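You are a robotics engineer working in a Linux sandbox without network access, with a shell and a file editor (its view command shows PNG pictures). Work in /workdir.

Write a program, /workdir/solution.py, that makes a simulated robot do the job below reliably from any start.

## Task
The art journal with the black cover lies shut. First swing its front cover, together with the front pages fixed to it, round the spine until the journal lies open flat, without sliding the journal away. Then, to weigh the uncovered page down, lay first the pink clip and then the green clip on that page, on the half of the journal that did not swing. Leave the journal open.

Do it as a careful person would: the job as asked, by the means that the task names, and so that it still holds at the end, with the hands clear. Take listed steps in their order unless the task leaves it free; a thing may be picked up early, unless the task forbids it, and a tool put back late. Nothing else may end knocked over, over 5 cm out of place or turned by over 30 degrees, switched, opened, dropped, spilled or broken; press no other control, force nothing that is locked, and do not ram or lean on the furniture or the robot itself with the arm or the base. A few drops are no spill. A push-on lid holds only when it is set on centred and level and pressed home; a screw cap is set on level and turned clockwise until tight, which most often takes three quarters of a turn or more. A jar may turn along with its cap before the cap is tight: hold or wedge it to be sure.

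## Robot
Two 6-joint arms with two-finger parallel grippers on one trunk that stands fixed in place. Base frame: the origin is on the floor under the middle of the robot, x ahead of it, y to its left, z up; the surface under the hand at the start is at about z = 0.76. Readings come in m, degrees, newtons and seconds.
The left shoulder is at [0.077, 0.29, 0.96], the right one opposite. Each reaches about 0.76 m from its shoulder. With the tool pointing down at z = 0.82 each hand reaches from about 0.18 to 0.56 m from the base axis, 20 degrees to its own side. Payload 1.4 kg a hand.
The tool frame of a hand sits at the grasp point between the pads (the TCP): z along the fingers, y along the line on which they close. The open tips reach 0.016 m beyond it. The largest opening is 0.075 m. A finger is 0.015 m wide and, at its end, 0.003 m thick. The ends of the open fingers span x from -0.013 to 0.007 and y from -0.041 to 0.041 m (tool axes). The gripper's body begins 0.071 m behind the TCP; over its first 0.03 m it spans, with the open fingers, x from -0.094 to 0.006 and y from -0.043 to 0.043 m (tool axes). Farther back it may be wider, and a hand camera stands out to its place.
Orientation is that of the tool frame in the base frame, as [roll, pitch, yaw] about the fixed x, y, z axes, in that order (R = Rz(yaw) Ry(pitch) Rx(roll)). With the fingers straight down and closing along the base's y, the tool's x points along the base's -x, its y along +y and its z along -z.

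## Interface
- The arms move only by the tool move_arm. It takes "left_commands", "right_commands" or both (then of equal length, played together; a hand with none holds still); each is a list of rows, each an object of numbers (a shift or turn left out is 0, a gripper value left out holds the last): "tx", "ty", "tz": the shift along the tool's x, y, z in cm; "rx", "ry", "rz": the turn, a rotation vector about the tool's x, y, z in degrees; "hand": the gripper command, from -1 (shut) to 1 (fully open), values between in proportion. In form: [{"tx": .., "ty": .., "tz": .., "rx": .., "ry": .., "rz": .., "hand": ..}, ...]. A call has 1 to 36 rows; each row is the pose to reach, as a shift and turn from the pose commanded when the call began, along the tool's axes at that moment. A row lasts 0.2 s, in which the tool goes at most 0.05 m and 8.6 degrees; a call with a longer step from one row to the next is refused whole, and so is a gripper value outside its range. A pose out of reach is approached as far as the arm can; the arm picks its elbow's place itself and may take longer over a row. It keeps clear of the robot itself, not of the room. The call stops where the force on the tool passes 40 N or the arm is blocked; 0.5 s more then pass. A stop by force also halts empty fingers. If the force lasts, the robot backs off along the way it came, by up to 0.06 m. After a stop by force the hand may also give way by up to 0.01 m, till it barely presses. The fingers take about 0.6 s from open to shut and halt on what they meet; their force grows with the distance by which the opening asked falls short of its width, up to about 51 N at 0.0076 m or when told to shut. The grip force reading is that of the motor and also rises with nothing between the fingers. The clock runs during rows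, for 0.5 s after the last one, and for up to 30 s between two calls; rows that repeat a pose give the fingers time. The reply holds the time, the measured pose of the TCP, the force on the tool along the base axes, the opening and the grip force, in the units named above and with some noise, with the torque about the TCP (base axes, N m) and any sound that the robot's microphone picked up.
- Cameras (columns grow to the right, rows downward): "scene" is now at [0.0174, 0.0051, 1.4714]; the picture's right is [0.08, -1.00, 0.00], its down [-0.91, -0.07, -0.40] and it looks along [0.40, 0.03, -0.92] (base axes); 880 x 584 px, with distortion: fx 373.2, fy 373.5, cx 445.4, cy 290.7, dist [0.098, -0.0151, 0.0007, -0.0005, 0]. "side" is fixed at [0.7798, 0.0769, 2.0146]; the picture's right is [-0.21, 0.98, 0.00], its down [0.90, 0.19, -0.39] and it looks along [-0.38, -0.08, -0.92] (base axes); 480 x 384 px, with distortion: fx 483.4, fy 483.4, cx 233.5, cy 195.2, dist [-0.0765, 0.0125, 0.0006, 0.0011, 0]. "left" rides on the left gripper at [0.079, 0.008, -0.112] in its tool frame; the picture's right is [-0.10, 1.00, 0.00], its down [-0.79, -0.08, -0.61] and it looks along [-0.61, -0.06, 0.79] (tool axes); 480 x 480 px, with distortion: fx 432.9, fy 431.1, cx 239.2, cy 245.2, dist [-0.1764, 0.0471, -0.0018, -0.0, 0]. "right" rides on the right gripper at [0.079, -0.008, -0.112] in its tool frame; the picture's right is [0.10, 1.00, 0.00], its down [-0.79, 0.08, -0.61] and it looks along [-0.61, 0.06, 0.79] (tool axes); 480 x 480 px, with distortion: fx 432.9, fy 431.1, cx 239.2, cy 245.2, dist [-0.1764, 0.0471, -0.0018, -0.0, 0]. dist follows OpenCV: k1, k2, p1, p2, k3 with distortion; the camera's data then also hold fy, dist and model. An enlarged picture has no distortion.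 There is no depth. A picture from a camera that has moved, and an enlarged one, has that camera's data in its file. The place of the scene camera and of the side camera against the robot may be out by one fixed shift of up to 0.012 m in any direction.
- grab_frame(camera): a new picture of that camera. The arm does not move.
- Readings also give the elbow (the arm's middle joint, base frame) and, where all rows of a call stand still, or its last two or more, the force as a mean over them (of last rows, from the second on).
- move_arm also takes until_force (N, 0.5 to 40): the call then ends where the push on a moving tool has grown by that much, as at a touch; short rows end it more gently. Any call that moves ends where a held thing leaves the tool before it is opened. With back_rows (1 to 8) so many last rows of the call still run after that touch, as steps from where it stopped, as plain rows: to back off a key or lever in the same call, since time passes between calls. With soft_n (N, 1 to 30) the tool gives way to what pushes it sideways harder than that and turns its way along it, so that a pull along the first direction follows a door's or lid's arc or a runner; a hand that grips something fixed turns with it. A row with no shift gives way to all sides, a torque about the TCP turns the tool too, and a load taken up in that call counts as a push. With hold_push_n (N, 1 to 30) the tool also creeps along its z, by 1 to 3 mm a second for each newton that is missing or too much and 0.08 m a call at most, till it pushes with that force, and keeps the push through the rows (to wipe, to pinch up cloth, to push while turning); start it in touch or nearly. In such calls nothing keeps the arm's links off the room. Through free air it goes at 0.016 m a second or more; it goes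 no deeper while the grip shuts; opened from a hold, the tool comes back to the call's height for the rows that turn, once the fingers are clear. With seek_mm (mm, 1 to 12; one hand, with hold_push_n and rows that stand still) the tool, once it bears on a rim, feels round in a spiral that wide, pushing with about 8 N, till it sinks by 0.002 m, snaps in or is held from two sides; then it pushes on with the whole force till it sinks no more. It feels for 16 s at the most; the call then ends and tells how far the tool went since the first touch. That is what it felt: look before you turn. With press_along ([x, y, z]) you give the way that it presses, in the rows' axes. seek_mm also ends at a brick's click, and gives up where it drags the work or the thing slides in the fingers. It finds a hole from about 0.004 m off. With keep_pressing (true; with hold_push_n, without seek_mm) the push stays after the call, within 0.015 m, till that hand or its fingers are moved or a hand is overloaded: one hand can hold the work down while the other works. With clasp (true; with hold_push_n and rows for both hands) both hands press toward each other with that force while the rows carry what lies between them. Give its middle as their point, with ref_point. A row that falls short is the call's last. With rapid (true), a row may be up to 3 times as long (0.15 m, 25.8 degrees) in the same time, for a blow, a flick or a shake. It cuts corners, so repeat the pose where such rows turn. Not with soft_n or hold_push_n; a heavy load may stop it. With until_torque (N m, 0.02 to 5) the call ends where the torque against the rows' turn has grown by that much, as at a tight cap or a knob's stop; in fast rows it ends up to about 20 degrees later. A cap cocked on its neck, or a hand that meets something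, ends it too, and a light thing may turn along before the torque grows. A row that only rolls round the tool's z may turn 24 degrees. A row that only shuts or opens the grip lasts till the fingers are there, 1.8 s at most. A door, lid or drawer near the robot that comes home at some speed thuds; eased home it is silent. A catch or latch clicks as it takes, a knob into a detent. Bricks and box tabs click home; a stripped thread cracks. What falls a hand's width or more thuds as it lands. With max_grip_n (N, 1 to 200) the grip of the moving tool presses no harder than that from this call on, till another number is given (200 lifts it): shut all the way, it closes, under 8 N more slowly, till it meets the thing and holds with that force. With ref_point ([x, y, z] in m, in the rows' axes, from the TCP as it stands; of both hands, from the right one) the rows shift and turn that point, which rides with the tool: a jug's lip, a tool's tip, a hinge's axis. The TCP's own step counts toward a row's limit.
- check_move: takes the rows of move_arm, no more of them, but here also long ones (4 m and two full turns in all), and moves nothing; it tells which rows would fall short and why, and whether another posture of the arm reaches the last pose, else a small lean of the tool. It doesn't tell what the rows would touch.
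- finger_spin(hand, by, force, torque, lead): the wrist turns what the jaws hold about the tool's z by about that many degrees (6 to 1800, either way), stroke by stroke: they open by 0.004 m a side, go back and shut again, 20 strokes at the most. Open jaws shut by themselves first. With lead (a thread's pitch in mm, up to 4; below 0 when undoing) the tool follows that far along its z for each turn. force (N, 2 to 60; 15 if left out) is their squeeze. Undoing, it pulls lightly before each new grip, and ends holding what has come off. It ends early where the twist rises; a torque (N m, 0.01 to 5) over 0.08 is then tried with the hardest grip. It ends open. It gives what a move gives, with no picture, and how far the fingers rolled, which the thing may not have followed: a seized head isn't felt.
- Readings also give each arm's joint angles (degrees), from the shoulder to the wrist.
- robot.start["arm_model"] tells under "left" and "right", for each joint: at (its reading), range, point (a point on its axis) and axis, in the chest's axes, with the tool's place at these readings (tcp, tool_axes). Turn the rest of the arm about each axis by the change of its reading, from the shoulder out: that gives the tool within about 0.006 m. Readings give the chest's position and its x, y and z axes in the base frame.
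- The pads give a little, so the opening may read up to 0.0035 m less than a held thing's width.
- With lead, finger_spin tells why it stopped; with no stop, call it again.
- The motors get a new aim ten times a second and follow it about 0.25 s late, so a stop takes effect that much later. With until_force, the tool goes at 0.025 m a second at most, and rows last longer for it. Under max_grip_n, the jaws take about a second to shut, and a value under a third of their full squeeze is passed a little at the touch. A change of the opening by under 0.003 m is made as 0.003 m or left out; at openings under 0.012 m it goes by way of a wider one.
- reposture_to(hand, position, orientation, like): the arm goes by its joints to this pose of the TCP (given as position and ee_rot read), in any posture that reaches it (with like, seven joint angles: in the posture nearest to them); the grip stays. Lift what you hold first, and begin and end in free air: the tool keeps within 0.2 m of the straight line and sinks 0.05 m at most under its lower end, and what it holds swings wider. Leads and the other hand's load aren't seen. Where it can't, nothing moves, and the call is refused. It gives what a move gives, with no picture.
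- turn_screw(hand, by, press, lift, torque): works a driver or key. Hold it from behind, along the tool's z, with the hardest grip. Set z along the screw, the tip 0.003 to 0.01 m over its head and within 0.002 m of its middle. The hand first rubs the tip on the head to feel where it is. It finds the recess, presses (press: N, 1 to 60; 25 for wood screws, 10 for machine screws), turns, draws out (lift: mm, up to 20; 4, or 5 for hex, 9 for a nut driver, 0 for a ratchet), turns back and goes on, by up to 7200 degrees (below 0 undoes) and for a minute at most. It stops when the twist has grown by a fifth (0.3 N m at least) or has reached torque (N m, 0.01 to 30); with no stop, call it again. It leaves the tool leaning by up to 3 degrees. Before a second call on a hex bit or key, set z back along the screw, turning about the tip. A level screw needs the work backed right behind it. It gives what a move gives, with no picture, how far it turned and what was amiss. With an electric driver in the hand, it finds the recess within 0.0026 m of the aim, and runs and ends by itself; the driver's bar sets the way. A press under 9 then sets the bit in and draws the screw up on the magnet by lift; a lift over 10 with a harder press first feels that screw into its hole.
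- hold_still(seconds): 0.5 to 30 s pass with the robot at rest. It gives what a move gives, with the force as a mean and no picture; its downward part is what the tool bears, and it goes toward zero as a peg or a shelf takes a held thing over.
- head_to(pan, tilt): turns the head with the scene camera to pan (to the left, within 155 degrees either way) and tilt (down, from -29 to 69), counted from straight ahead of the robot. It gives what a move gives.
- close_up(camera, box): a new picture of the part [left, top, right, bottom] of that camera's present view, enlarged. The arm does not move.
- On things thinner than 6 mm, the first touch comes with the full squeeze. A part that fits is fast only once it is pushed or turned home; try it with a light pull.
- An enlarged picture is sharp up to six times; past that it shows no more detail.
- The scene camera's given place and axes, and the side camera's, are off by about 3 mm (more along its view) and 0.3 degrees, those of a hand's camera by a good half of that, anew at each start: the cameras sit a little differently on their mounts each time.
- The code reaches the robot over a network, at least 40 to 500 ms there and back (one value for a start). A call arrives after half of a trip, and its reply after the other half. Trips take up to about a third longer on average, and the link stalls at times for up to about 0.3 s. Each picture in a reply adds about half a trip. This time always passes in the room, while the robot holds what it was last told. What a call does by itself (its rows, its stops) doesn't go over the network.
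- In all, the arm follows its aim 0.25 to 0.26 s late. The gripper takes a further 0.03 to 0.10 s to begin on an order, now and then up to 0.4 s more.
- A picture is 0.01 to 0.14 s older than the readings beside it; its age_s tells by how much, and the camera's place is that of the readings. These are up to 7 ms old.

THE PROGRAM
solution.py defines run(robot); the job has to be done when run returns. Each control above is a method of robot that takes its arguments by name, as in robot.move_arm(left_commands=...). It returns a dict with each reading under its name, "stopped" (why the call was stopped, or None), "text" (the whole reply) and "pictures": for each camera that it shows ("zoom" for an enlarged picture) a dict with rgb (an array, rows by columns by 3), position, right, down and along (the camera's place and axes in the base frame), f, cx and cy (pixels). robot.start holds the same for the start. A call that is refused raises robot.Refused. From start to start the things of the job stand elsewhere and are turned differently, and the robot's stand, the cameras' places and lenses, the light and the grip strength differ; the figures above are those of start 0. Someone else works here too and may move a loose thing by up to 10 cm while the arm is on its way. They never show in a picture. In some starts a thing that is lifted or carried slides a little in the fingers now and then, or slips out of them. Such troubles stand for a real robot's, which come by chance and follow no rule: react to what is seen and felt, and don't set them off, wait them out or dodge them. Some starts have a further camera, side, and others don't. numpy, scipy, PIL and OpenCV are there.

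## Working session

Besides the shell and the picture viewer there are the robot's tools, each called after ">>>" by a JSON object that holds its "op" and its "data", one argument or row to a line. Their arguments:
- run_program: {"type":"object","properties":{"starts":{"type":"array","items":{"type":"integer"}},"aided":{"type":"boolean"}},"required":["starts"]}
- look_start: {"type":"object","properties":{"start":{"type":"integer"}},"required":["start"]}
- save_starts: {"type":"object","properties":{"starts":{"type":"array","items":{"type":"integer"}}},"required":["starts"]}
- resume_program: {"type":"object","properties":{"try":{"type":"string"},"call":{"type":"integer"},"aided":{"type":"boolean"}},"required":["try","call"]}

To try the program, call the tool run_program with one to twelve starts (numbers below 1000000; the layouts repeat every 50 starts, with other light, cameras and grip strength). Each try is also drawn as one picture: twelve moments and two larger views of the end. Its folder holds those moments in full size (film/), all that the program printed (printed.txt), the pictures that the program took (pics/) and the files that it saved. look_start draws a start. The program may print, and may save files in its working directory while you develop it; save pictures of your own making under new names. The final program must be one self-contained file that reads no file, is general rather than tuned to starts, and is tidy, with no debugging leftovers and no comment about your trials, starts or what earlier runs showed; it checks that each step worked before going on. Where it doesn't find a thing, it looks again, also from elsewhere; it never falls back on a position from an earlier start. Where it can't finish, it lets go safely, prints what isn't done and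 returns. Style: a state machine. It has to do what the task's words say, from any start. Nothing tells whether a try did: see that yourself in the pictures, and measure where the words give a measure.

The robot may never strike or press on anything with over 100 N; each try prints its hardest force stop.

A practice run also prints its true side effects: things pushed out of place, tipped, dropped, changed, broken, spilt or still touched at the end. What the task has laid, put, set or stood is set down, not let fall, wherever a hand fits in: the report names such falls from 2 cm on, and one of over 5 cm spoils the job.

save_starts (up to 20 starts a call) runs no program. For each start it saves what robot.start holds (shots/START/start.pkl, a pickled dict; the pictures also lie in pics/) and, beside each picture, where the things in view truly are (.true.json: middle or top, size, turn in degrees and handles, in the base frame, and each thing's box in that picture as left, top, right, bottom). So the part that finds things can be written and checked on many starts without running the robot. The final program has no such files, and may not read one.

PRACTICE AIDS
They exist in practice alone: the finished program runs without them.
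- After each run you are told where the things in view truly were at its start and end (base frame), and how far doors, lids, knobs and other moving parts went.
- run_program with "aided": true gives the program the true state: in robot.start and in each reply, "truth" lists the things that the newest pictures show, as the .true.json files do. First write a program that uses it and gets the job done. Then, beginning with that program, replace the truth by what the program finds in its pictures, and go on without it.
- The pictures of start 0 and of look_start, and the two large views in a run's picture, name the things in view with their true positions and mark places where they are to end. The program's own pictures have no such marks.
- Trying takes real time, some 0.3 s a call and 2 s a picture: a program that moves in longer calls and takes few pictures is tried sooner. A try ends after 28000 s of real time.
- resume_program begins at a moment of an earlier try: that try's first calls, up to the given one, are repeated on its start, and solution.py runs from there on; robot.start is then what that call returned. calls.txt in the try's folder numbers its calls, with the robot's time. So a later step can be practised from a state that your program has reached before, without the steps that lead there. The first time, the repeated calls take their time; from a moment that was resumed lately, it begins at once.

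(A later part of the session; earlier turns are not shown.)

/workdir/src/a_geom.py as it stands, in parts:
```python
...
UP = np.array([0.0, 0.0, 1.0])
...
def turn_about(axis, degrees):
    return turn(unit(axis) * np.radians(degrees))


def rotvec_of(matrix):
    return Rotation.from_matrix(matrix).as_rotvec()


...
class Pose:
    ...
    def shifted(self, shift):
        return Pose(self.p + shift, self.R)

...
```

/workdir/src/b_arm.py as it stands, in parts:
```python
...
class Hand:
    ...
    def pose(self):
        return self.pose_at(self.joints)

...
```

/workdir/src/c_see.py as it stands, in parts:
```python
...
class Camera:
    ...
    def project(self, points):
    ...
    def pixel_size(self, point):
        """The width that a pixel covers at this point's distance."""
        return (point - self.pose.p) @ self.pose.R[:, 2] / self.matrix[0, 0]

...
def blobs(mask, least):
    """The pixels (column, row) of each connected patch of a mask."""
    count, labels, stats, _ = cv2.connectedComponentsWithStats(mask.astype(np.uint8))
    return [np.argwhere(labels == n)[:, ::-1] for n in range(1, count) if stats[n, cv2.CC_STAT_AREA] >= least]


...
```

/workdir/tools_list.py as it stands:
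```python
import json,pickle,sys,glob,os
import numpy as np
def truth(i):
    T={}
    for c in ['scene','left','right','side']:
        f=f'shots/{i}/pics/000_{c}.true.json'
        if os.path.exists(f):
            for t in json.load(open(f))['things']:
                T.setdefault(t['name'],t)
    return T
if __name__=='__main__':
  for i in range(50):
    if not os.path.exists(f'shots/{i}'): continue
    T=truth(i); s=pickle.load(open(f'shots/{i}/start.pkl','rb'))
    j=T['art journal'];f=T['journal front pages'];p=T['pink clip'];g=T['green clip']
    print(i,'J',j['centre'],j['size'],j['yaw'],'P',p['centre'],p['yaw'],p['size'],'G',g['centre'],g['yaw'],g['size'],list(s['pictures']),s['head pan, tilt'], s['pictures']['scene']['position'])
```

View /workdir/v/m.png

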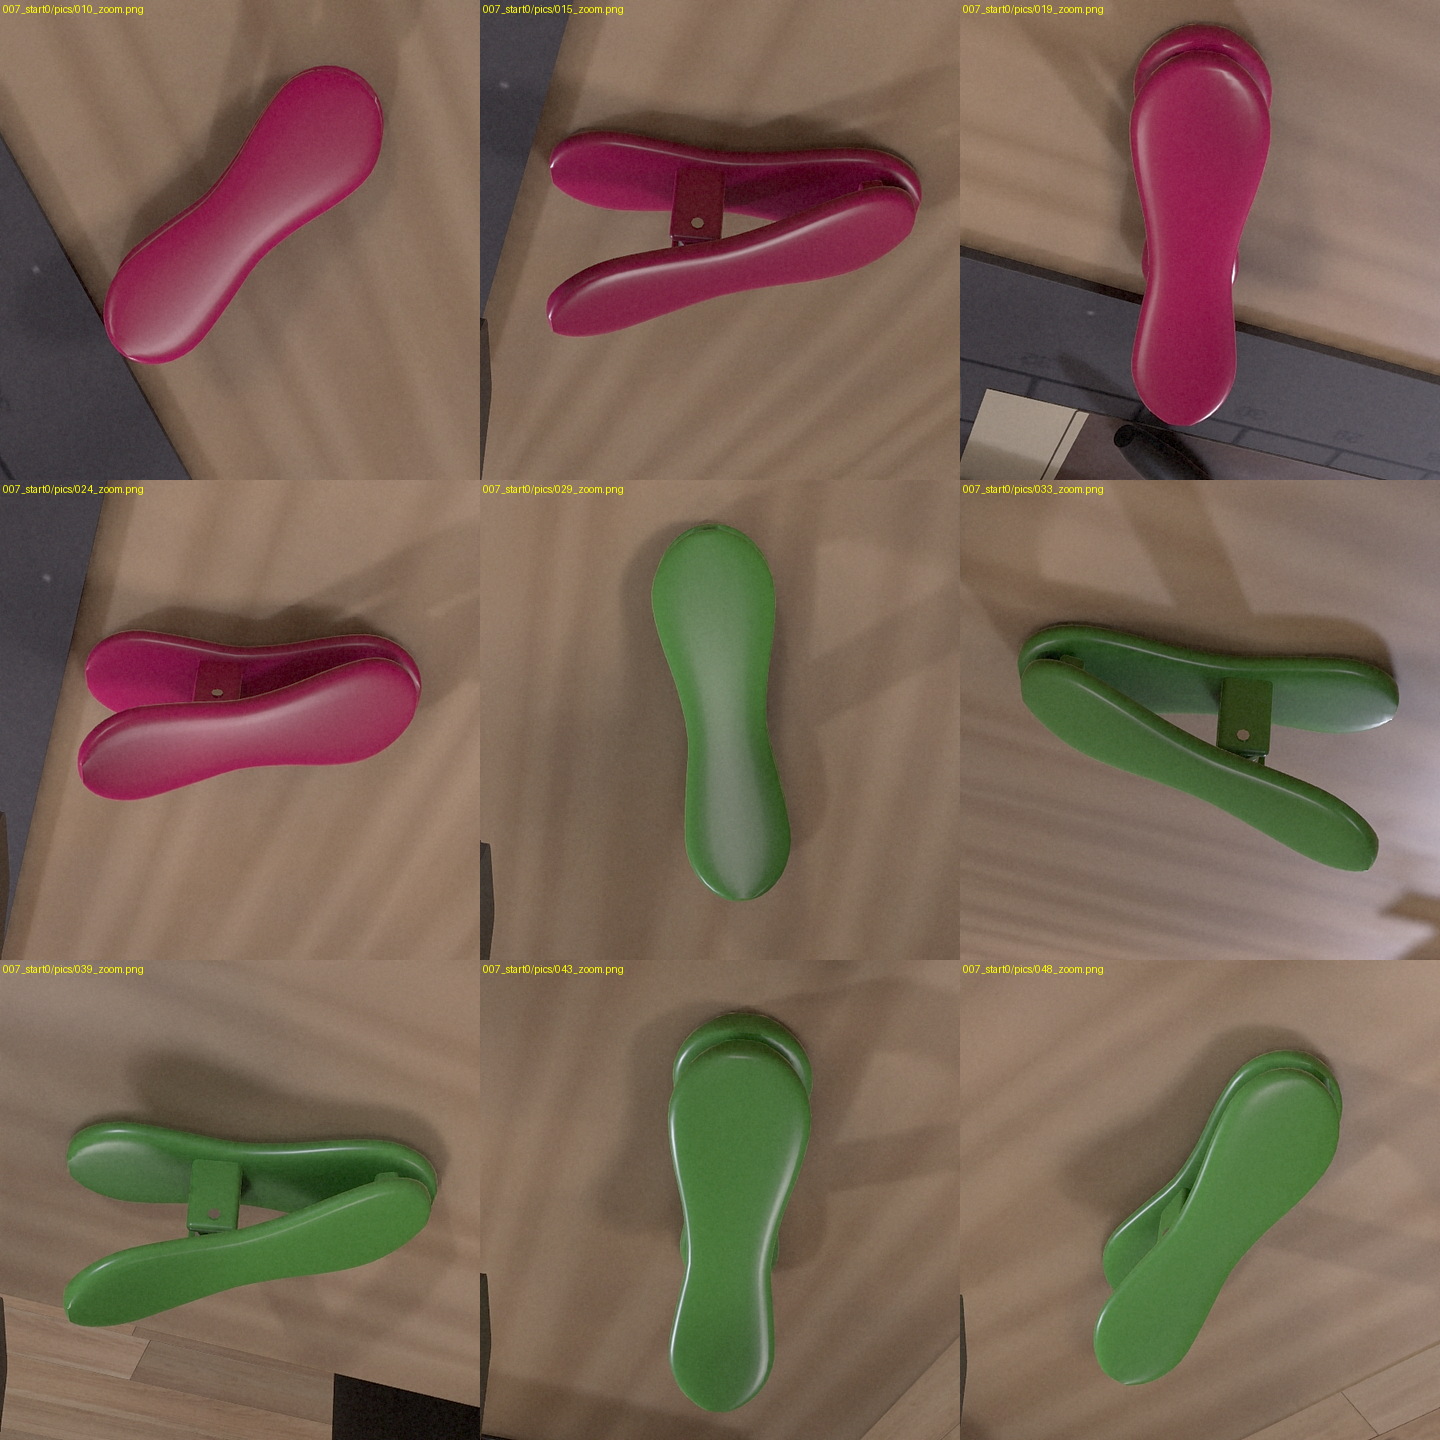

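```bash
cd /workdir && cat > dev/clipfit.py <<'EOF'
import pickle,sys
exec(open('src/a_geom.py').read()); exec(open('src/b_arm.py').read()); exec(open('src/c_see.py').read())
L=pickle.load(open('runs/007_start0/clips.pkl','rb'))
cams=[]
for n,t,z,p,R in L:
    c=Camera(z); 
    full=None
    c.pose=Pose(p,R) if False else c.pose
    cams.append((n,t,c,z,p,R))
    print(n,{k:v for k,v in z.items() if k!='rgb'}, np.degrees(rotvec_of(c.pose.R.T@R)).round(1))
EOF
python dev/clipfit.py; cat runs/007_start0/pics/009_right.json; python - <<'EOF'
import json
d=json.load(open('/workdir/shots/0/pics/000_scene.true.json'))
for t in d['things']:
    if 'clip' in t['name'] or 'journal' in t['name']: print(t)
print([t['name'] for t in d['things']])
EOF
```

```text
pink clip {'position': array([ 0.2791, -0.2378,  0.9805]), 'right': array([-0.326 ,  0.9453, -0.0029]), 'down': array([0.8467, 0.2934, 0.4437]), 'along': array([ 0.4204,  0.1422, -0.8962]), 'f': 1084.6, 'cx': 275.2, 'cy': 553.5, 'age_s': 0.022} [2.4 1.  0.1]
pink clip {'position': array([ 0.2372, -0.3754,  0.8894]), 'right': array([-0.9118,  0.4029, -0.0799]), 'down': array([0.0879, 0.3814, 0.9202]), 'along': array([ 0.4012,  0.832 , -0.3831]), 'f': 1098.4, 'cx': 291.6, 'cy': 500.7, 'age_s': 0.026} [0.4 1.3 1.7]
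pink clip {'position': array([ 0.1803, -0.1604,  0.9018]), 'right': array([ 0.3944,  0.919 , -0.0085]), 'down': array([ 0.3999, -0.1632,  0.9019]), 'along': array([ 0.8274, -0.3591, -0.4319]), 'f': 1096.2, 'cx': 280.9, 'cy': 513.5, 'age_s': 0.04} [ 2.  -0.3 -1.9]
pink clip {'position': array([ 0.2484, -0.3349,  0.9507]), 'right': array([-0.8968,  0.4389, -0.0561]), 'down': array([0.2532, 0.6131, 0.7483]), 'along': array([ 0.3628,  0.6568, -0.6609]), 'f': 1095.2, 'cx': 288.7, 'cy': 513.4, 'age_s': 0.044} [1.1 1.8 1.2]
green clip {'position': array([ 0.2681, -0.036 ,  0.9812]), 'right': array([-0.8205,  0.5714,  0.0143]), 'down': array([0.5201, 0.736 , 0.4335]), 'along': array([ 0.2371,  0.3631, -0.901 ]), 'f': 1086.2, 'cx': 291.2, 'cy': 543.4, 'age_s': 0.027} [2.4 0.9 0.2]
green clip {'position': array([0.1503, 0.0674, 0.8845]), 'right': array([ 0.4121,  0.911 , -0.0175]), 'down': array([ 0.3495, -0.1403,  0.9264]), 'along': array([ 0.8414, -0.3879, -0.3762]), 'f': 1103.2, 'cx': 270.1, 'cy': 490.7, 'age_s': 0.025} [ 0.7 -0.8 -2.7]
green clip {'position': array([ 0.4314, -0.0887,  0.8931]), 'right': array([-0.4105, -0.9088, -0.0745]), 'down': array([-0.4089,  0.1104,  0.9059]), 'along': array([-0.8151,  0.4023, -0.4169]), 'f': 1094.2, 'cx': 286.1, 'cy': 518.5, 'age_s': 0.029} [-1.6  0.7  1.3]
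green clip {'position': array([ 0.2196, -0.1406,  0.8979]), 'right': array([-0.9081,  0.4161, -0.0471]), 'down': array([0.1432, 0.4143, 0.8988]), 'along': array([ 0.3936,  0.8095, -0.4358]), 'f': 1100.0, 'cx': 291.5, 'cy': 495.8, 'age_s': 0.053} [2.2 1.  0.4]
green clip {'position': array([ 0.2985, -0.1337,  0.9513]), 'right': array([-0.986 , -0.1569, -0.0569]), 'down': array([-0.1457,  0.6426,  0.7522]), 'along': array([-0.0815,  0.75  , -0.6563]), 'f': 1095.2, 'cx': 286.1, 'cy': 516.0, 'age_s': 0.022} [1.1 1.8 1.2]
{"position": [0.2791, -0.2378, 0.9805], "right": [-0.3262, 0.9453, -0.0027], "down": [0.8467, 0.2935, 0.4437], "along": [0.4204, 0.1424, -0.8962], "f": 432.9, "cx": 239.2, "cy": 245.2, "fy": 431.1, "dist": [-0.1764, 0.0471, -0.0018, -0.0, 0], "model": "radial", "age_s": 0.032}{'name': 'journal front pages', 'centre': [0.508, 0.035, 0.777], 'handles': [[0.427, 0.023, 0.776]], 'moves': 'turns', 'axis': [-0.72, 0.7, -0.02], 'pivot': [0.556, 0.084, 0.774], 'now': -0.0, 'shut_open': [0.0, 183.0], 'box': [396, 170, 507, 264]}
{'name': 'pink clip', 'centre': [0.316, -0.235, 0.768], 'size': [0.062, 0.018, 0.016], 'yaw': 152.0, 'tilt': 0, 'foot_top_z': [0.76, 0.776], 'box': [569, 293, 583, 320]}
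{'name': 'art journal', 'centre': [0.51, 0.033, 0.767], 'size': [0.137, 0.22, 0.011], 'yaw': -134.0, 'tilt': 1, 'foot_top_z': [0.76, 0.774], 'box': [395, 204, 507, 265]}
{'name': 'green clip', 'centre': [0.298, -0.018, 0.768], 'size': [0.062, 0.018, 0.016], 'yaw': -119.0, 'tilt': 0, 'foot_top_z': [0.76, 0.776], 'box': [457, 298, 485, 318]}
{'name': 'pink clip jaw', 'centre': [0.313, -0.234, 0.778], 'handles': [[0.334, -0.245, 0.79]], 'moves': 'turns', 'axis': [0.47, 0.88, 0.0], 'pivot': [0.321, -0.238, 0.775], 'now': -0.0, 'shut_open': [0.0, 34.0], 'box': [571, 288, 594, 319]}
{'name': 'green clip jaw', 'centre': [0.296, -0.02, 0.778], 'handles': [[0.307, 0.0, 0.79]], 'moves': 'turns', 'axis': [-0.88, 0.48, 0.0], 'pivot': [0.301, -0.012, 0.775], 'now': -0.0, 'shut_open': [0.0, 34.0], 'box': [458, 292, 485, 316]}
{'name': 'written journal page', 'centre': [0.509, 0.036, 0.773], 'handles': [[0.413, 0.038, 0.772]], 'moves': 'turns', 'axis': [-0.72, 0.7, -0.02], 'pivot': [0.556, 0.084, 0.774], 'now': -0.0, 'shut_open': [0.0, 181.0]}
{'name': 'blank journal page', 'centre': [0.509, 0.036, 0.773], 'handles': [[0.413, 0.038, 0.772]], 'moves': 'turns', 'axis': [-0.72, 0.7, -0.02], 'pivot': [0.556, 0.084, 0.774], 'now': -0.0, 'shut_open': [0.0, 181.0]}
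['journal front pages', 'pink clip', 'art journal', 'green clip', 'pink clip jaw', 'green clip jaw', 'pen cap', 'ballpoint pen', 'written journal page', 'blank journal page', 'paint towel', 'kraft art board']
```

```bash
cd /workdir && cat > dev/clipfit.py <<'EOF'
import pickle,sys
exec(open('src/a_geom.py').read()); exec(open('src/b_arm.py').read()); exec(open('src/c_see.py').read())
L=pickle.load(open('runs/007_start0/clips.pkl','rb'))
XS=np.array([-31,-30,-27.5,-23,-15,-6,3,12,20,26,29.5,31.])
def plates(hw,z0,z1,slope,zu,th,dx):
    # returns convex pieces
    P=[]
    for i in range(len(XS)-1):
        q=np.array([(XS[j],s*hw[j]) for j in (i,i+1) for s in (-1,1)])
        P.append(np.array([(x,y,z) for x,y in q for z in (z0,z1)]))
        c,s=np.cos(np.radians(slope)),np.sin(np.radians(slope))
        P.append(np.array([(dx+x*c+z*s,y,zu-x*s+z*c) for x,y in q for z in (-th/2,th/2)]))
    P.append(np.array([(x,y,z) for x in (-10,-2) for y in (-4,4) for z in (2,17)]))
    return np.array(P)/1000
def render(cam,pose,P):
    m=np.zeros(cam.rgb.shape[:2],np.uint8)
    px=cam.project(pose(P.reshape(-1,3))).reshape(len(P),-1,2)
    for q in px: cv2.fillConvexPoly(m,cv2.convexHull(np.round(q*16).astype(np.int32)),255,cv2.LINE_8,4)
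    return m>0
data=[]
for n,t,z,p,R in L:
    c=Camera(z); c.pose=Pose(p,R); r,g,b=np.moveaxis(c.rgb,2,0); s=c.rgb.mean(2)+15
    sc=((np.minimum(r-g,3*(b-g)+0.0*r))/s) if 'pink' in n else (g-np.maximum(r,b))/s
    m=sc>(0.2 if 'pink' in n else 0.04)
    m=cv2.morphologyEx(m.astype(np.uint8),cv2.MORPH_CLOSE,np.ones((7,7)))
    pts=max(blobs(m,100),key=len); m=np.zeros(m.shape,bool); m[pts[:,1],pts[:,0]]=True
    data.append((c,Pose(np.r_[t['centre'][:2],0.76],turn_about(UP,t['yaw'])),m))
def aligned(c,pose,m,P):
    for _ in range(2):
        r=render(c,pose,P); a=np.argwhere(r).mean(0)[::-1]; b=np.argwhere(m).mean(0)[::-1]
        d=(b-a)*c.pixel_size(pose.p); pose=pose.shifted(c.pose.R[:,:2]@d)
    return pose,render(c,pose,P)
def cost(v):
    P=plates(v[:12],*v[12:]); 
    return np.mean([ (aligned(c,pose,m,P)[1]^m).sum()/m.sum() for c,pose,m in data])
v=np.array([1,3.5,6,7.6,7.4,6,7,8.7,9.2,7.5,4,1, 0.5,3.3,20,18,3,2.])
best=cost(v); print(best)
for step in (1.5,0.8,0.4):
  for rep in range(2):
    for k in range(len(v)):
        for s in (1,-1):
            while True:
                w=v.copy(); w[k]+=s*step
                cst=cost(w)
                if cst<best-1e-5: best,v=cst,w
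                else: break
    print(step,round(best,4),v.round(1),flush=True)
P=plates(v[:12],*v[12:]); ims=[]
for c,pose,m in data:
    p2,r=aligned(c,pose,m,P); print(((p2.p-pose.p)*1000).round(1))
    im=(np.clip(c.rgb/255,0,1)**0.7*255).astype(np.uint8)
    for mm,col in ((r,(0,255,255)),(m,(255,255,0))):
        cv2.drawContours(im,cv2.findContours(mm.astype(np.uint8),cv2.RETR_LIST,cv2.CHAIN_APPROX_NONE)[0],-1,col,1)
    ims.append(im)
cv2.imwrite('v/m.png',np.vstack([np.hstack(ims[i:i+3]) for i in (0,3,6)])[...,::-1])
EOF
time python dev/clipfit.py
```

```text
0.1968840677611092
1.5 0.1014 [ 8.5  9.5  9.  10.6  8.9  7.5  8.5 10.2 10.7 10.5  8.5  7.   2.   0.3
 23.  16.5  1.5  0.5]
1.5 0.0828 [ 7.   8.   9.  10.6  8.9  7.5  8.5 10.2 10.7 10.5  8.5  7.  -1.   0.3
 23.  16.5  1.5  0.5]
0.8 0.0681 [ 7.   7.2  8.2  9.8  8.9  7.5  7.7 10.2 11.5 10.5  8.5  7.  -1.8 -0.5
 23.  16.5  1.5 -0.3]
0.8 0.0643 [ 6.2  7.2  8.2  9.8  8.9  7.5  7.7  9.4 11.5 10.5  9.3  7.  -1.8 -0.5
 23.  16.5  1.5 -0.3]
0.4 0.0624 [ 6.2  7.2  8.2  9.8  9.3  7.5  7.7  9.4 11.5 10.9  8.9  7.  -1.8 -0.1
 23.  16.5  1.1 -0.3]
0.4 0.0607 [ 6.2  6.8  8.2  9.8  9.3  7.5  7.7  9.4 11.5 10.9  8.5  7.4 -1.8 -0.5
 23.  16.9  1.1 -0.7]
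[-5.6 -1.9 -2.6]
[-1.5  0.6 -0.1]
[-0.9 -1.7 -0.2]
[-1.9 -0.3 -1.2]
[-2.1 -2.2 -1.3]
[ 1.2 -0.8  3.5]
[-2.2 -0.1  4.6]
[-0.5  2.2  3.3]
[-1.7  1.8  2.3]
real	0m8.264s
user	0m8.402s
sys	0m0.056s
```

View /workdir/v/m.png

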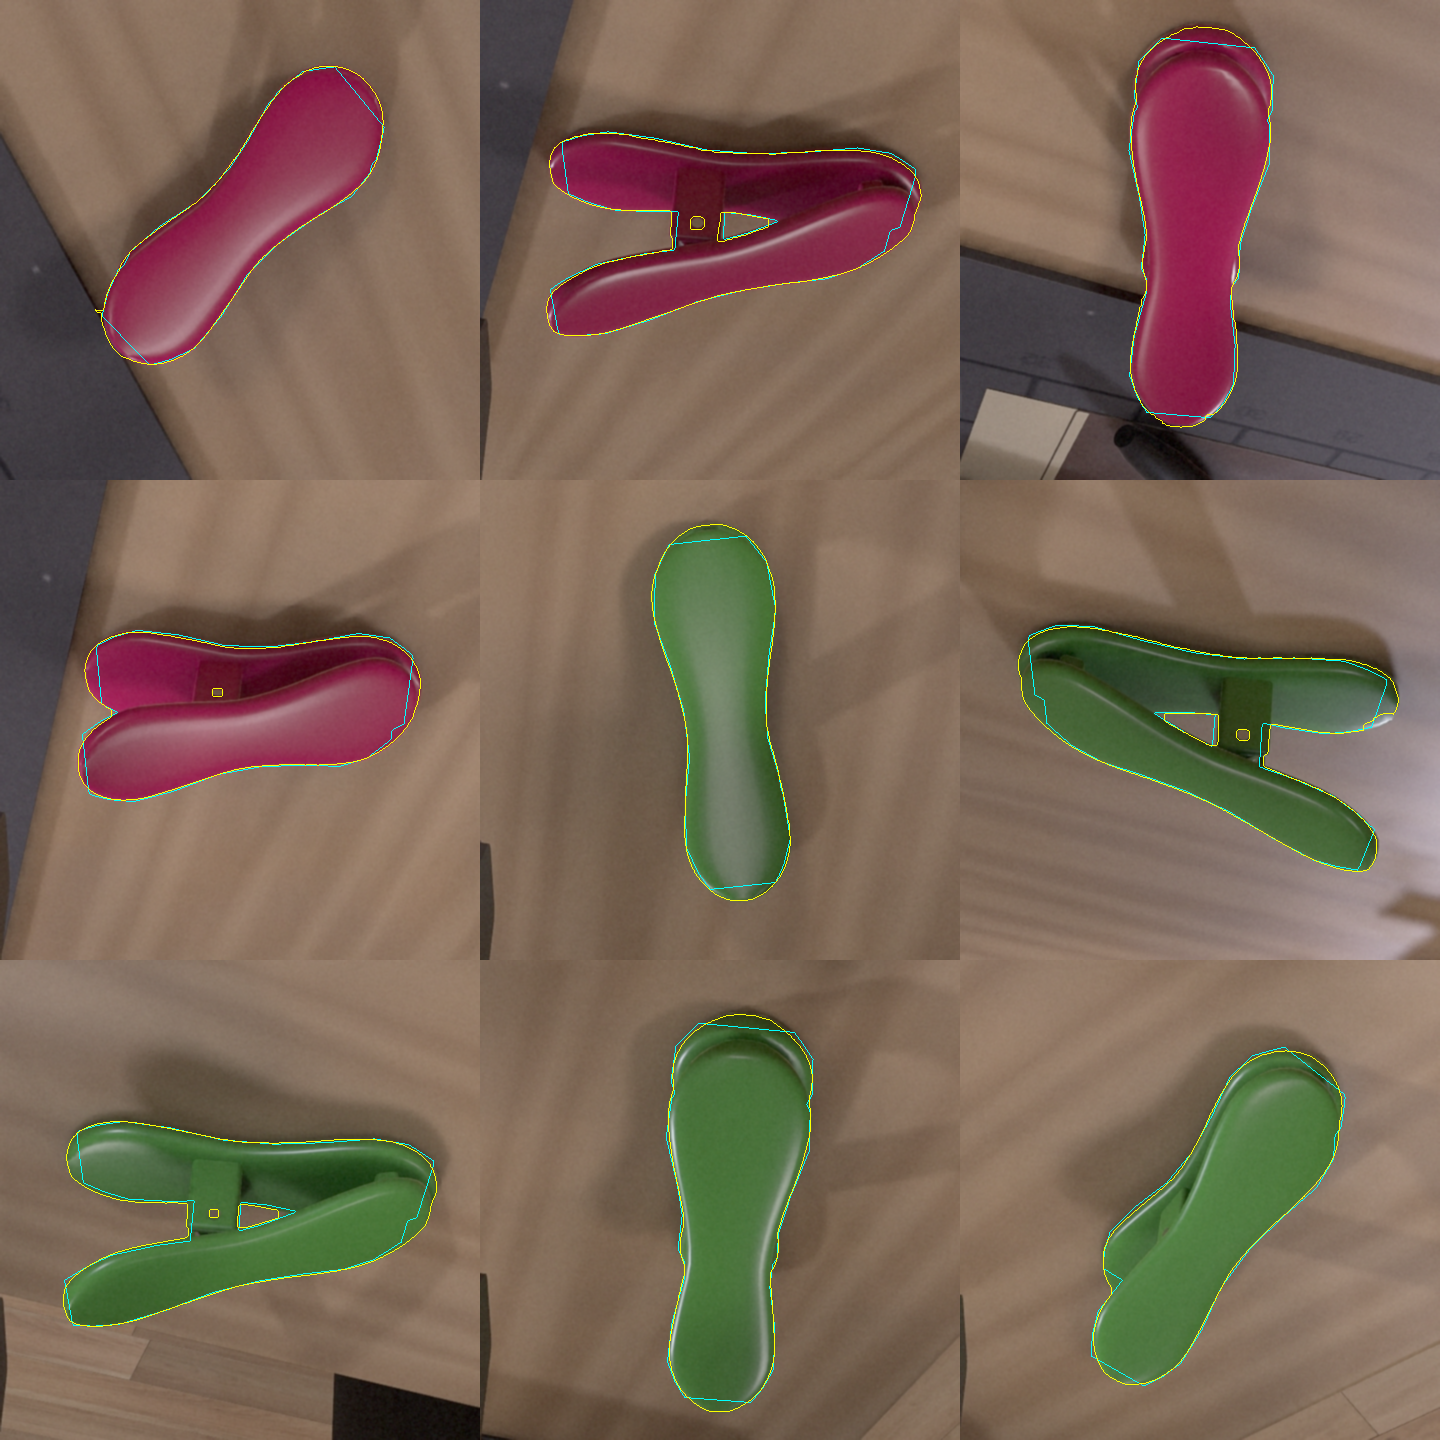

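```bash
cd /workdir && cat > dev/clipfit2.py <<'EOF'
src=open('dev/clipfit.py').read()
exec(src[:src.index('XS=')])
def plates(hw,zl,slope,zu,dx,L1,L2,pz):
    XS=np.array([-L1,-L1+3,-L1+10,-16,-5,6,L2-15,L2-8,L2-3,L2])
    rim=np.r_[np.c_[XS,hw],np.c_[XS,-hw][::-1]]
    c,s=np.cos(np.radians(slope)),np.sin(np.radians(slope))
    return [np.c_[rim,np.full(len(rim),zl)]/1000, np.c_[dx+rim[:,0]*c,rim[:,1],zu-rim[:,0]*s]/1000]+[np.array([(-10,y,2),(-2,y,2),(-2,y,pz),(-10,y,pz)])/1000 for y in (-4,4)]
def render(cam,pose,P):
    m=np.zeros(cam.rgb.shape[:2],np.uint8)
    for q in P: cv2.fillPoly(m,[np.round(cam.project(pose(q))*16).astype(np.int32)],255,cv2.LINE_8,4)
    return m>0
exec(src[src.index('data=[]'):src.index('def cost')])
def cost(v):
    P=plates(v[:10],*v[10:]); 
    return np.mean([ (aligned(c,pose,m,P)[1]^m).sum()/m.sum() for c,pose,m in data])
v=np.array([2,6.5,9.5,9,7.5,9,11.5,10.5,7,2, 1.5,22,18,0,34,34,18.])
exec(src[src.index('best=cost'):].replace('v[:12],*v[12:]','v[:10],*v[10:]'))
EOF
time python dev/clipfit2.py
```

```text
0.07517056095255253
1.5 0.0556 [ 2.   8.  11.   9.   7.5  9.  11.5 10.5  7.  -1.   0.  22.  18.   0.
 34.  34.  21. ]
1.5 0.0529 [ 3.5  6.5 11.   9.   7.5  9.  11.5 10.5  7.   0.5  0.  22.  18.   0.
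 34.  34.  22.5]
0.8 0.0482 [ 3.5  6.5 11.   9.   7.5  8.2 11.5 10.5  7.   0.5  0.  22.  18.   0.8
 34.  34.8 22.5]
0.8 0.045 [ 2.7  6.5 10.2  9.8  7.5  8.2 11.5 10.5  7.  -0.3  0.  22.  18.   0.8
 34.  34.8 21.7]
0.4 0.0434 [ 3.1  6.9  9.8  9.8  7.5  8.2 11.5 10.5  7.  -0.3  0.  22.  18.   0.8
 34.  34.8 22.1]
0.4 0.0434 [ 3.1  6.9  9.8  9.8  7.5  8.2 11.5 10.5  7.  -0.3  0.  22.  18.   0.8
 34.  34.8 22.1]
[-5.3 -2.2 -2.6]
[-1.1  0.  -1. ]
[-1.1 -1.5 -0.7]
[-1.9 -0.8 -1.7]
[-2.  -1.9 -1.1]
[ 1.2 -0.   2.6]
[-1.6  0.3  3.6]
[-0.6  1.9  2.7]
[-1.4  1.7  2. ]
real	0m7.576s
user	0m7.689s
sys	0m0.052s
```

View /workdir/v/m.png

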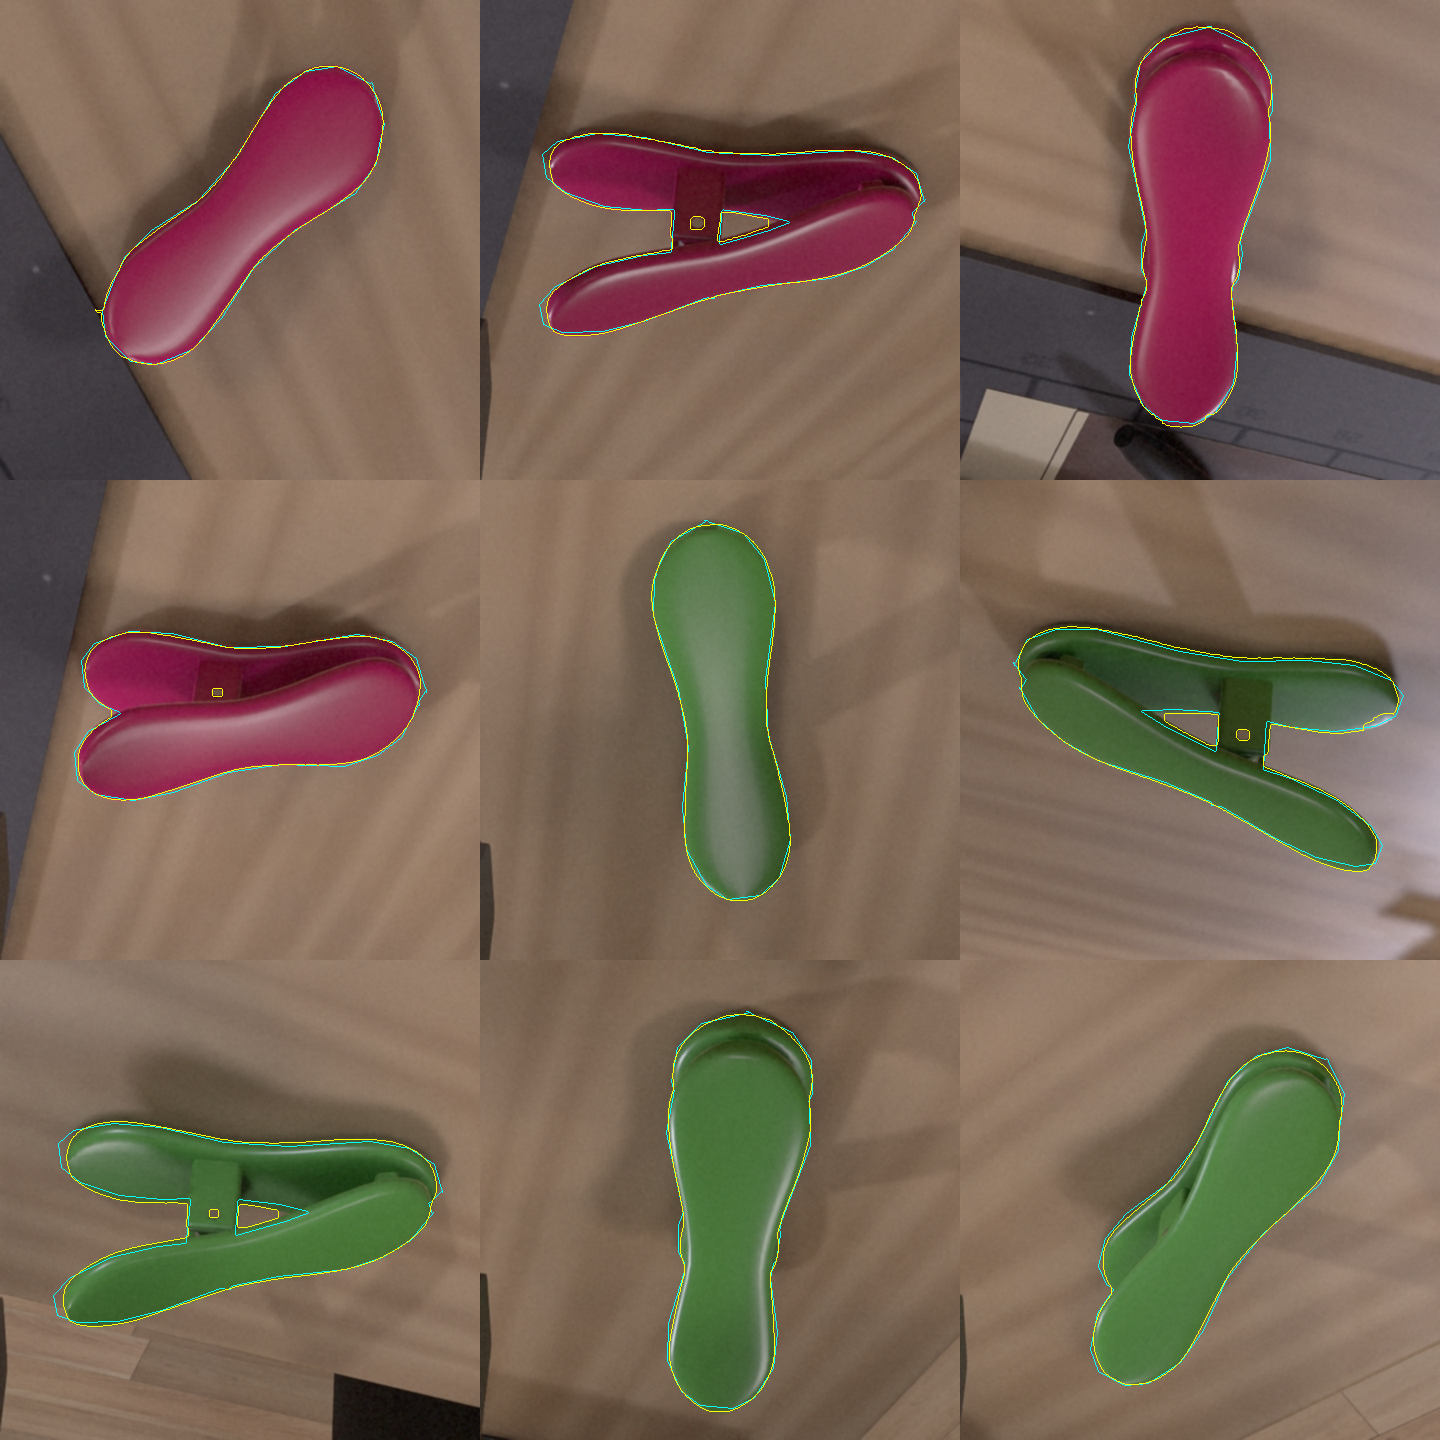

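```bash
cd /workdir && cat > src/d_clip.py <<'EOF'


# ---------------------------------------------------------------- the clips

def clip_faces():
    """A clip's two plates and its hinge posts; origin under its middle, x towards its mouth."""
    x = np.array([-33, -31, -24, -16, -5, 6, 20, 27, 31.5, 34]) / 1000
    half = np.array([3, 7, 9.8, 9.7, 7.5, 8.2, 11.5, 10.5, 7, 2]) / 1000
    plate = np.column_stack([np.r_[x, x[::-1]], np.r_[half, -half[::-1]], np.zeros(20)])
    jaw = Pose([0.001, 0, 0.018], turn_about([0, 1, 0], 22))(plate)
    posts = [np.array([(-0.01, y, 0), (-0.002, y, 0), (-0.002, y, 0.021), (-0.01, y, 0.021)]) for y in (-0.004, 0.004)]
    return [plate, jaw] + posts


CLIP_FACES = clip_faces()
CLIP_POINTS = np.vstack(CLIP_FACES)
CLIP_MIDDLE = np.array([0.0, 0.0, 0.01])
EOF
cat > dev/clipcol.py <<'EOF'
import pickle,sys,json
for f in ('a_geom','b_arm','c_see','d_clip'): exec(open(f'src/{f}.py').read())
from tools_list import truth
def render(cam,pose):
    m=np.zeros(cam.rgb.shape[:2],np.uint8)
    for q in CLIP_FACES: cv2.fillPoly(m,[np.round(cam.project(pose(q))*16).astype(np.int32)],255,cv2.LINE_8,4)
    return m>0
tiles=[]
for i in range(30):
    s=pickle.load(open(f'shots/{i}/start.pkl','rb')); T=truth(i)
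    for cn in ('scene','left','right'):
        c=Camera(s['pictures'][cn]); vis={t['name']:t for t in json.load(open(f'shots/{i}/pics/000_{cn}.true.json'))['things']}
        for n in ('pink clip','green clip'):
            if n not in vis or 'box' not in vis[n]: continue
            b=vis[n]['box']; 
            if (b[2]-b[0])*(b[3]-b[1])<150: continue
            x0,y0,x1,y1=max(b[0]-8,0),max(b[1]-8,0),b[2]+8,b[3]+8
            crop=c.rgb[y0:y1,x0:x1]; r,g,bb=np.moveaxis(crop,2,0); sc=crop.mean(2)+15
            v=np.minimum(r-g,3*(bb-g))/sc if 'pink' in n else (g-np.maximum(r,bb))/sc
            top=v>np.percentile(v,90)
            rr,gg,b2=np.moveaxis(c.rgb,2,0); S=c.rgb.mean(2)+15
            V=np.minimum(rr-gg,3*(b2-gg))/S if 'pink' in n else (gg-np.maximum(rr,b2))/S
            print(i,cn,n[:5],np.median(crop[top],0).round(),'v90',np.percentile(v,90).round(2),'bg',np.percentile(V,[50,90,97]).round(2))
EOF
PYTHONPATH=. python dev/clipcol.py | awk '{print}' | sort -k3,3 -s | column -c 200 | head -90
```

```text
bash: column: command not found
Traceback (most recent call last):
  File "/workdir/dev/clipcol.py", line 2, in <module>
    for f in ('a_geom','b_arm','c_see','d_clip'): exec(open(f'src/{f}.py').read())
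                                                  ~~~~^^^^^^^^^^^^^^^^^^^^^^^^^^^^
  File "<string>", line 8, in <module>
ModuleNotFoundError: No module named 'cv2'
```

```bash
cd /workdir && echo $PYTHONPATH; sed -i '1s/.*/import pickle,sys,json; sys.path.insert(0,".")/' dev/clipcol.py; python dev/clipcol.py | sort -k3,3 -s | head -120
```

```text
0 scene green [37. 57. 27.] v90 0.3 bg [-0.1  -0.04 -0.03]
0 left green [35. 71. 27.] v90 0.51 bg [-0.21 -0.05 -0.04]
0 right green [52. 88. 40.] v90 0.45 bg [-0.12 -0.07 -0.05]
1 scene green [57. 95. 44.] v90 0.34 bg [-0.11 -0.05 -0.04]
1 left green [ 65. 119.  50.] v90 0.55 bg [-0.24 -0.07 -0.05]
1 right green [50. 90. 37.] v90 0.49 bg [-0.23 -0.07 -0.06]
2 scene green [44. 79. 33.] v90 0.48 bg [-0.08 -0.04 -0.03]
2 left green [ 56. 104.  44.] v90 0.56 bg [-0.18 -0.04 -0.03]
2 right green [51. 94. 39.] v90 0.55 bg [-0.18 -0.04 -0.02]
3 scene green [37. 65. 25.] v90 0.24 bg [-0.11 -0.05 -0.04]
3 left green [36. 65. 24.] v90 0.46 bg [-0.24 -0.06 -0.05]
3 right green [34. 61. 23.] v90 0.39 bg [-0.22 -0.07 -0.06]
4 left green [ 68. 126.  51.] v90 0.56 bg [-0.21 -0.04 -0.03]
4 right green [ 60. 109.  44.] v90 0.55 bg [-0.14 -0.06 -0.05]
5 scene green [44. 79. 30.] v90 0.44 bg [-0.13 -0.07 -0.05]
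5 right green [ 69. 125.  49.] v90 0.56 bg [-0.14 -0.07 -0.05]
6 scene green [33. 54. 21.] v90 0.17 bg [-0.13 -0.05 -0.04]
6 left green [36. 68. 25.] v90 0.47 bg [-0.2  -0.04 -0.02]
6 right green [39. 80. 30.] v90 0.59 bg [-0.17 -0.04 -0.02]
7 left green [65. 83. 52.] v90 -0.12 bg [-0.24 -0.05 -0.04]
7 right green [52. 91. 34.] v90 0.52 bg [-0.26 -0.08 -0.06]
8 scene green [52. 92. 40.] v90 0.47 bg [-0.1  -0.05 -0.04]
8 left green [ 58. 108.  44.] v90 0.57 bg [-0.2  -0.05 -0.03]
8 right green [47. 83. 35.] v90 0.49 bg [-0.15 -0.08 -0.06]
9 left green [ 59. 108.  44.] v90 0.53 bg [-0.24 -0.07 -0.05]
9 right green [35. 62. 26.] v90 0.45 bg [-0.22 -0.06 -0.04]
10 scene green [58. 72. 48.] v90 0.07 bg [-0.13 -0.06 -0.04]
10 left green [ 77. 134.  60.] v90 0.51 bg [-0.24 -0.06 -0.05]
10 right green [44. 81. 30.] v90 0.49 bg [-0.13 -0.07 -0.06]
11 scene green [48. 79. 39.] v90 0.37 bg [-0.08 -0.04 -0.03]
11 right green [56. 98. 45.] v90 0.48 bg [-0.12 -0.05 -0.04]
12 scene green [52. 93. 37.] v90 0.43 bg [-0.12 -0.05 -0.03]
12 right green [ 60. 108.  41.] v90 0.56 bg [-0.17 -0.07 -0.06]
13 scene green [36. 57. 25.] v90 0.34 bg [-0.13 -0.06 -0.05]
13 left green [35. 57. 24.] v90 0.33 bg [-0.24 -0.09 -0.08]
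13 right green [50. 85. 34.] v90 0.48 bg [-0.13 -0.09 -0.07]
14 scene green [45. 78. 33.] v90 0.4 bg [-0.11 -0.05 -0.04]
14 left green [ 69. 122.  48.] v90 0.54 bg [-0.24 -0.07 -0.05]
14 right green [ 64. 108.  44.] v90 0.49 bg [-0.19 -0.09 -0.08]
15 scene green [35. 69. 26.] v90 0.51 bg [-0.08 -0.03 -0.02]
15 left green [32. 60. 23.] v90 0.49 bg [-0.22 -0.05 -0.03]
15 right green [ 51. 102.  41.] v90 0.63 bg [-0.15 -0.03 -0.02]
16 scene green [37. 68. 25.] v90 0.46 bg [-0.15 -0.07 -0.06]
16 left green [47. 86. 32.] v90 0.55 bg [-0.26 -0.09 -0.08]
16 right green [37. 70. 23.] v90 0.55 bg [-0.16 -0.09 -0.07]
17 scene green [58. 73. 49.] v90 0.17 bg [-0.1  -0.04 -0.03]
17 left green [38. 69. 27.] v90 0.42 bg [-0.24 -0.06 -0.05]
17 right green [61. 99. 44.] v90 0.39 bg [-0.24 -0.08 -0.06]
18 scene green [47. 73. 38.] v90 0.21 bg [-0.11 -0.05 -0.04]
18 left green [48. 82. 38.] v90 -0.04 bg [-0.21 -0.05 -0.04]
18 right green [58. 96. 42.] v90 0.43 bg [-0.16 -0.09 -0.07]
19 scene green [36. 65. 29.] v90 0.31 bg [-0.09 -0.03 -0.02]
19 left green [ 67. 122.  51.] v90 0.55 bg [-0.21 -0.05 -0.03]
19 right green [32. 65. 23.] v90 0.51 bg [-0.16 -0.04 -0.03]
20 scene green [47. 81. 32.] v90 0.43 bg [-0.12 -0.07 -0.06]
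20 left green [ 57. 103.  41.] v90 0.55 bg [-0.26 -0.09 -0.07]
20 right green [54. 96. 35.] v90 0.53 bg [-0.27 -0.1  -0.08]
21 scene green [28. 56. 19.] v90 0.52 bg [-0.1  -0.04 -0.03]
21 left green [43. 84. 31.] v90 0.59 bg [-0.2  -0.05 -0.03]
21 right green [42. 89. 34.] v90 0.66 bg [-0.09 -0.05 -0.03]
22 scene green [35. 62. 24.] v90 0.47 bg [-0.14 -0.08 -0.05]
22 left green [50. 90. 37.] v90 0.51 bg [-0.23 -0.08 -0.06]
22 right green [44. 82. 30.] v90 0.48 bg [-0.14 -0.08 -0.07]
23 scene green [ 57. 100.  43.] v90 0.45 bg [-0.11 -0.04 -0.03]
23 right green [ 53. 104.  48.] v90 0.59 bg [-0.14 -0.03 -0.01]
24 scene green [44. 79. 34.] v90 0.49 bg [-0.07 -0.04 -0.03]
24 left green [ 73. 122.  48.] v90 0.5 bg [-0.27 -0.09 -0.08]
24 right green [ 62. 110.  46.] v90 0.54 bg [-0.14 -0.06 -0.05]
25 scene green [36. 41. 27.] v90 -0.06 bg [-0.12 -0.05 -0.04]
25 left green [37. 65. 25.] v90 0.37 bg [-0.25 -0.07 -0.06]
25 right green [44. 73. 28.] v90 0.42 bg [-0.2  -0.11 -0.1 ]
26 scene green [44. 80. 32.] v90 0.48 bg [-0.13 -0.04 -0.03]
26 right green [ 54. 104.  39.] v90 0.6 bg [-0.16 -0.06 -0.05]
27 left green [39. 76. 33.] v90 0.56 bg [-0.16 -0.05 -0.03]
27 right green [33. 70. 26.] v90 0.54 bg [-0.15 -0.03 -0.02]
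28 scene green [46. 90. 37.] v90 0.52 bg [-0.1  -0.05 -0.03]
28 left green [ 60. 109.  47.] v90 0.54 bg [-0.21 -0.05 -0.04]
28 right green [ 60. 110.  45.] v90 0.57 bg [-0.13 -0.05 -0.03]
0 scene pink  [93. 17. 39.] v90 0.88 bg [-0.03  0.07  0.1 ]
0 right pink  [145.  26.  60.] v90 1.03 bg [-0.01  0.11  0.15]
1 scene pink  [99. 35. 51.] v90 0.42 bg [-0.04  0.08  0.1 ]
1 right pink  [127.  26.  54.] v90 0.94 bg [-0.45  0.07  0.09]
2 scene pink  [121.  16.  51.] v90 1.19 bg [-0.01  0.06  0.08]
2 right pink  [145.  21.  63.] v90 1.29 bg [-0.41  0.05  0.07]
3 scene pink  [102.  24.  45.] v90 0.82 bg [-0.11  0.06  0.09]
3 left pink  [134.  99.  77.] v90 -0.57 bg [-0.5   0.06  0.08]
3 right pink  [108.  12.  44.] v90 1.04 bg [-0.39  0.08  0.1 ]
4 scene pink  [85. 13. 35.] v90 0.94 bg [-0.07  0.06  0.09]
4 left pink  [124.  20.  54.] v90 1.16 bg [-0.45  0.05  0.07]
4 right pink  [106.  10.  42.] v90 1.34 bg [-0.03  0.09  0.1 ]
5 scene pink  [88. 20. 37.] v90 0.62 bg [-0.19  0.03  0.08]
5 right pink  [130.  25.  53.] v90 0.85 bg [-0.08  0.09  0.11]
6 scene pink  [94. 27. 43.] v90 0.55 bg [-0.28  0.01  0.07]
6 right pink  [98. 20. 42.] v90 0.82 bg [-0.34  0.05  0.09]
7 scene pink  [92. 23. 40.] v90 0.57 bg [-0.16  0.03  0.06]
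7 left pink  [124.  23.  50.] v90 1.0 bg [-0.56  0.02  0.05]
7 right pink  [102.  15.  37.] v90 0.92 bg [-0.58 -0.    0.06]
8 scene pink  [92. 29. 48.] v90 0.73 bg [-0.01  0.08  0.1 ]
8 left pink  [96. 16. 43.] v90 0.97 bg [-0.42  0.05  0.08]
8 right pink  [88. 18. 40.] v90 0.93 bg [0.05 0.11 0.14]
9 scene pink  [106.  15.  43.] v90 1.06 bg [-0.11  0.05  0.07]
9 left pink  [108.  12.  43.] v90 1.32 bg [-0.57  0.02  0.06]
9 right pink  [99. 10. 39.] v90 1.3 bg [-0.46  0.05  0.08]
10 scene pink  [112.  19.  47.] v90 0.96 bg [-0.1   0.08  0.11]
10 right pink  [156.  24.  67.] v90 1.18 bg [0.05 0.1  0.14]
11 scene pink  [111.  19.  48.] v90 1.03 bg [0.03 0.08 0.1 ]
11 left pink  [93. 10. 38.] v90 1.17 bg [-0.49  0.04  0.07]
11 right pink  [132.  21.  57.] v90 1.21 bg [0.02 0.08 0.11]
12 scene pink  [128.  20.  52.] v90 0.92 bg [-0.18  0.05  0.09]
12 right pink  [149.  21.  59.] v90 1.15 bg [-0.25  0.06  0.09]
13 scene pink  [111.  17.  46.] v90 1.07 bg [-0.09  0.07  0.11]
13 left pink  [137.  23.  59.] v90 1.01 bg [-0.42  0.05  0.07]
13 right pink  [167.  19.  71.] v90 1.44 bg [-0.04  0.1   0.12]
14 scene pink  [96. 21. 43.] v90 0.78 bg [-0.02  0.08  0.1 ]
14 left pink  [125.  90.  70.] v90 -0.56 bg [-0.48  0.07  0.09]
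14 right pink  [140.  26.  58.] v90 0.98 bg [-0.1   0.09  0.11]
15 scene pink  [91. 19. 39.] v90 0.77 bg [-0.09  0.05  0.07]
15 right pink  [104.  19.  48.] v90 1.02 bg [-0.26  0.04  0.07]
16 scene pink  [119.  24.  48.] v90 0.78 bg [-0.25  0.04  0.1 ]
16 right pink  [126.  16.  45.] v90 1.04 bg [-0.18  0.08  0.12]Traceback (most recent call last):
  File "/workdir/dev/clipcol.py", line 20, in <module>
    top=v>np.percentile(v,90)
          ~~~~~~~~~~~~~^^^^^^
    return _quantile_unchecked(
        a, q, axis, out, overwrite_input, method, keepdims, weights)
    return _ureduce(a,
                    func=_quantile_ureduce_func,
    ...<5 lines>...
                    overwrite_input=overwrite_input,
                    method=method)
    r = func(a, **kwargs)
    result = _quantile(arr,
                       quantiles=q,
    ...<2 lines>...
                       out=out,
                       weights=wgt)
    slices_having_nans = np.isnan(arr[-1, ...])
                                  ~~~^^^^^^^^^
IndexError: index -1 is out of bounds for axis 0 with size 0
```

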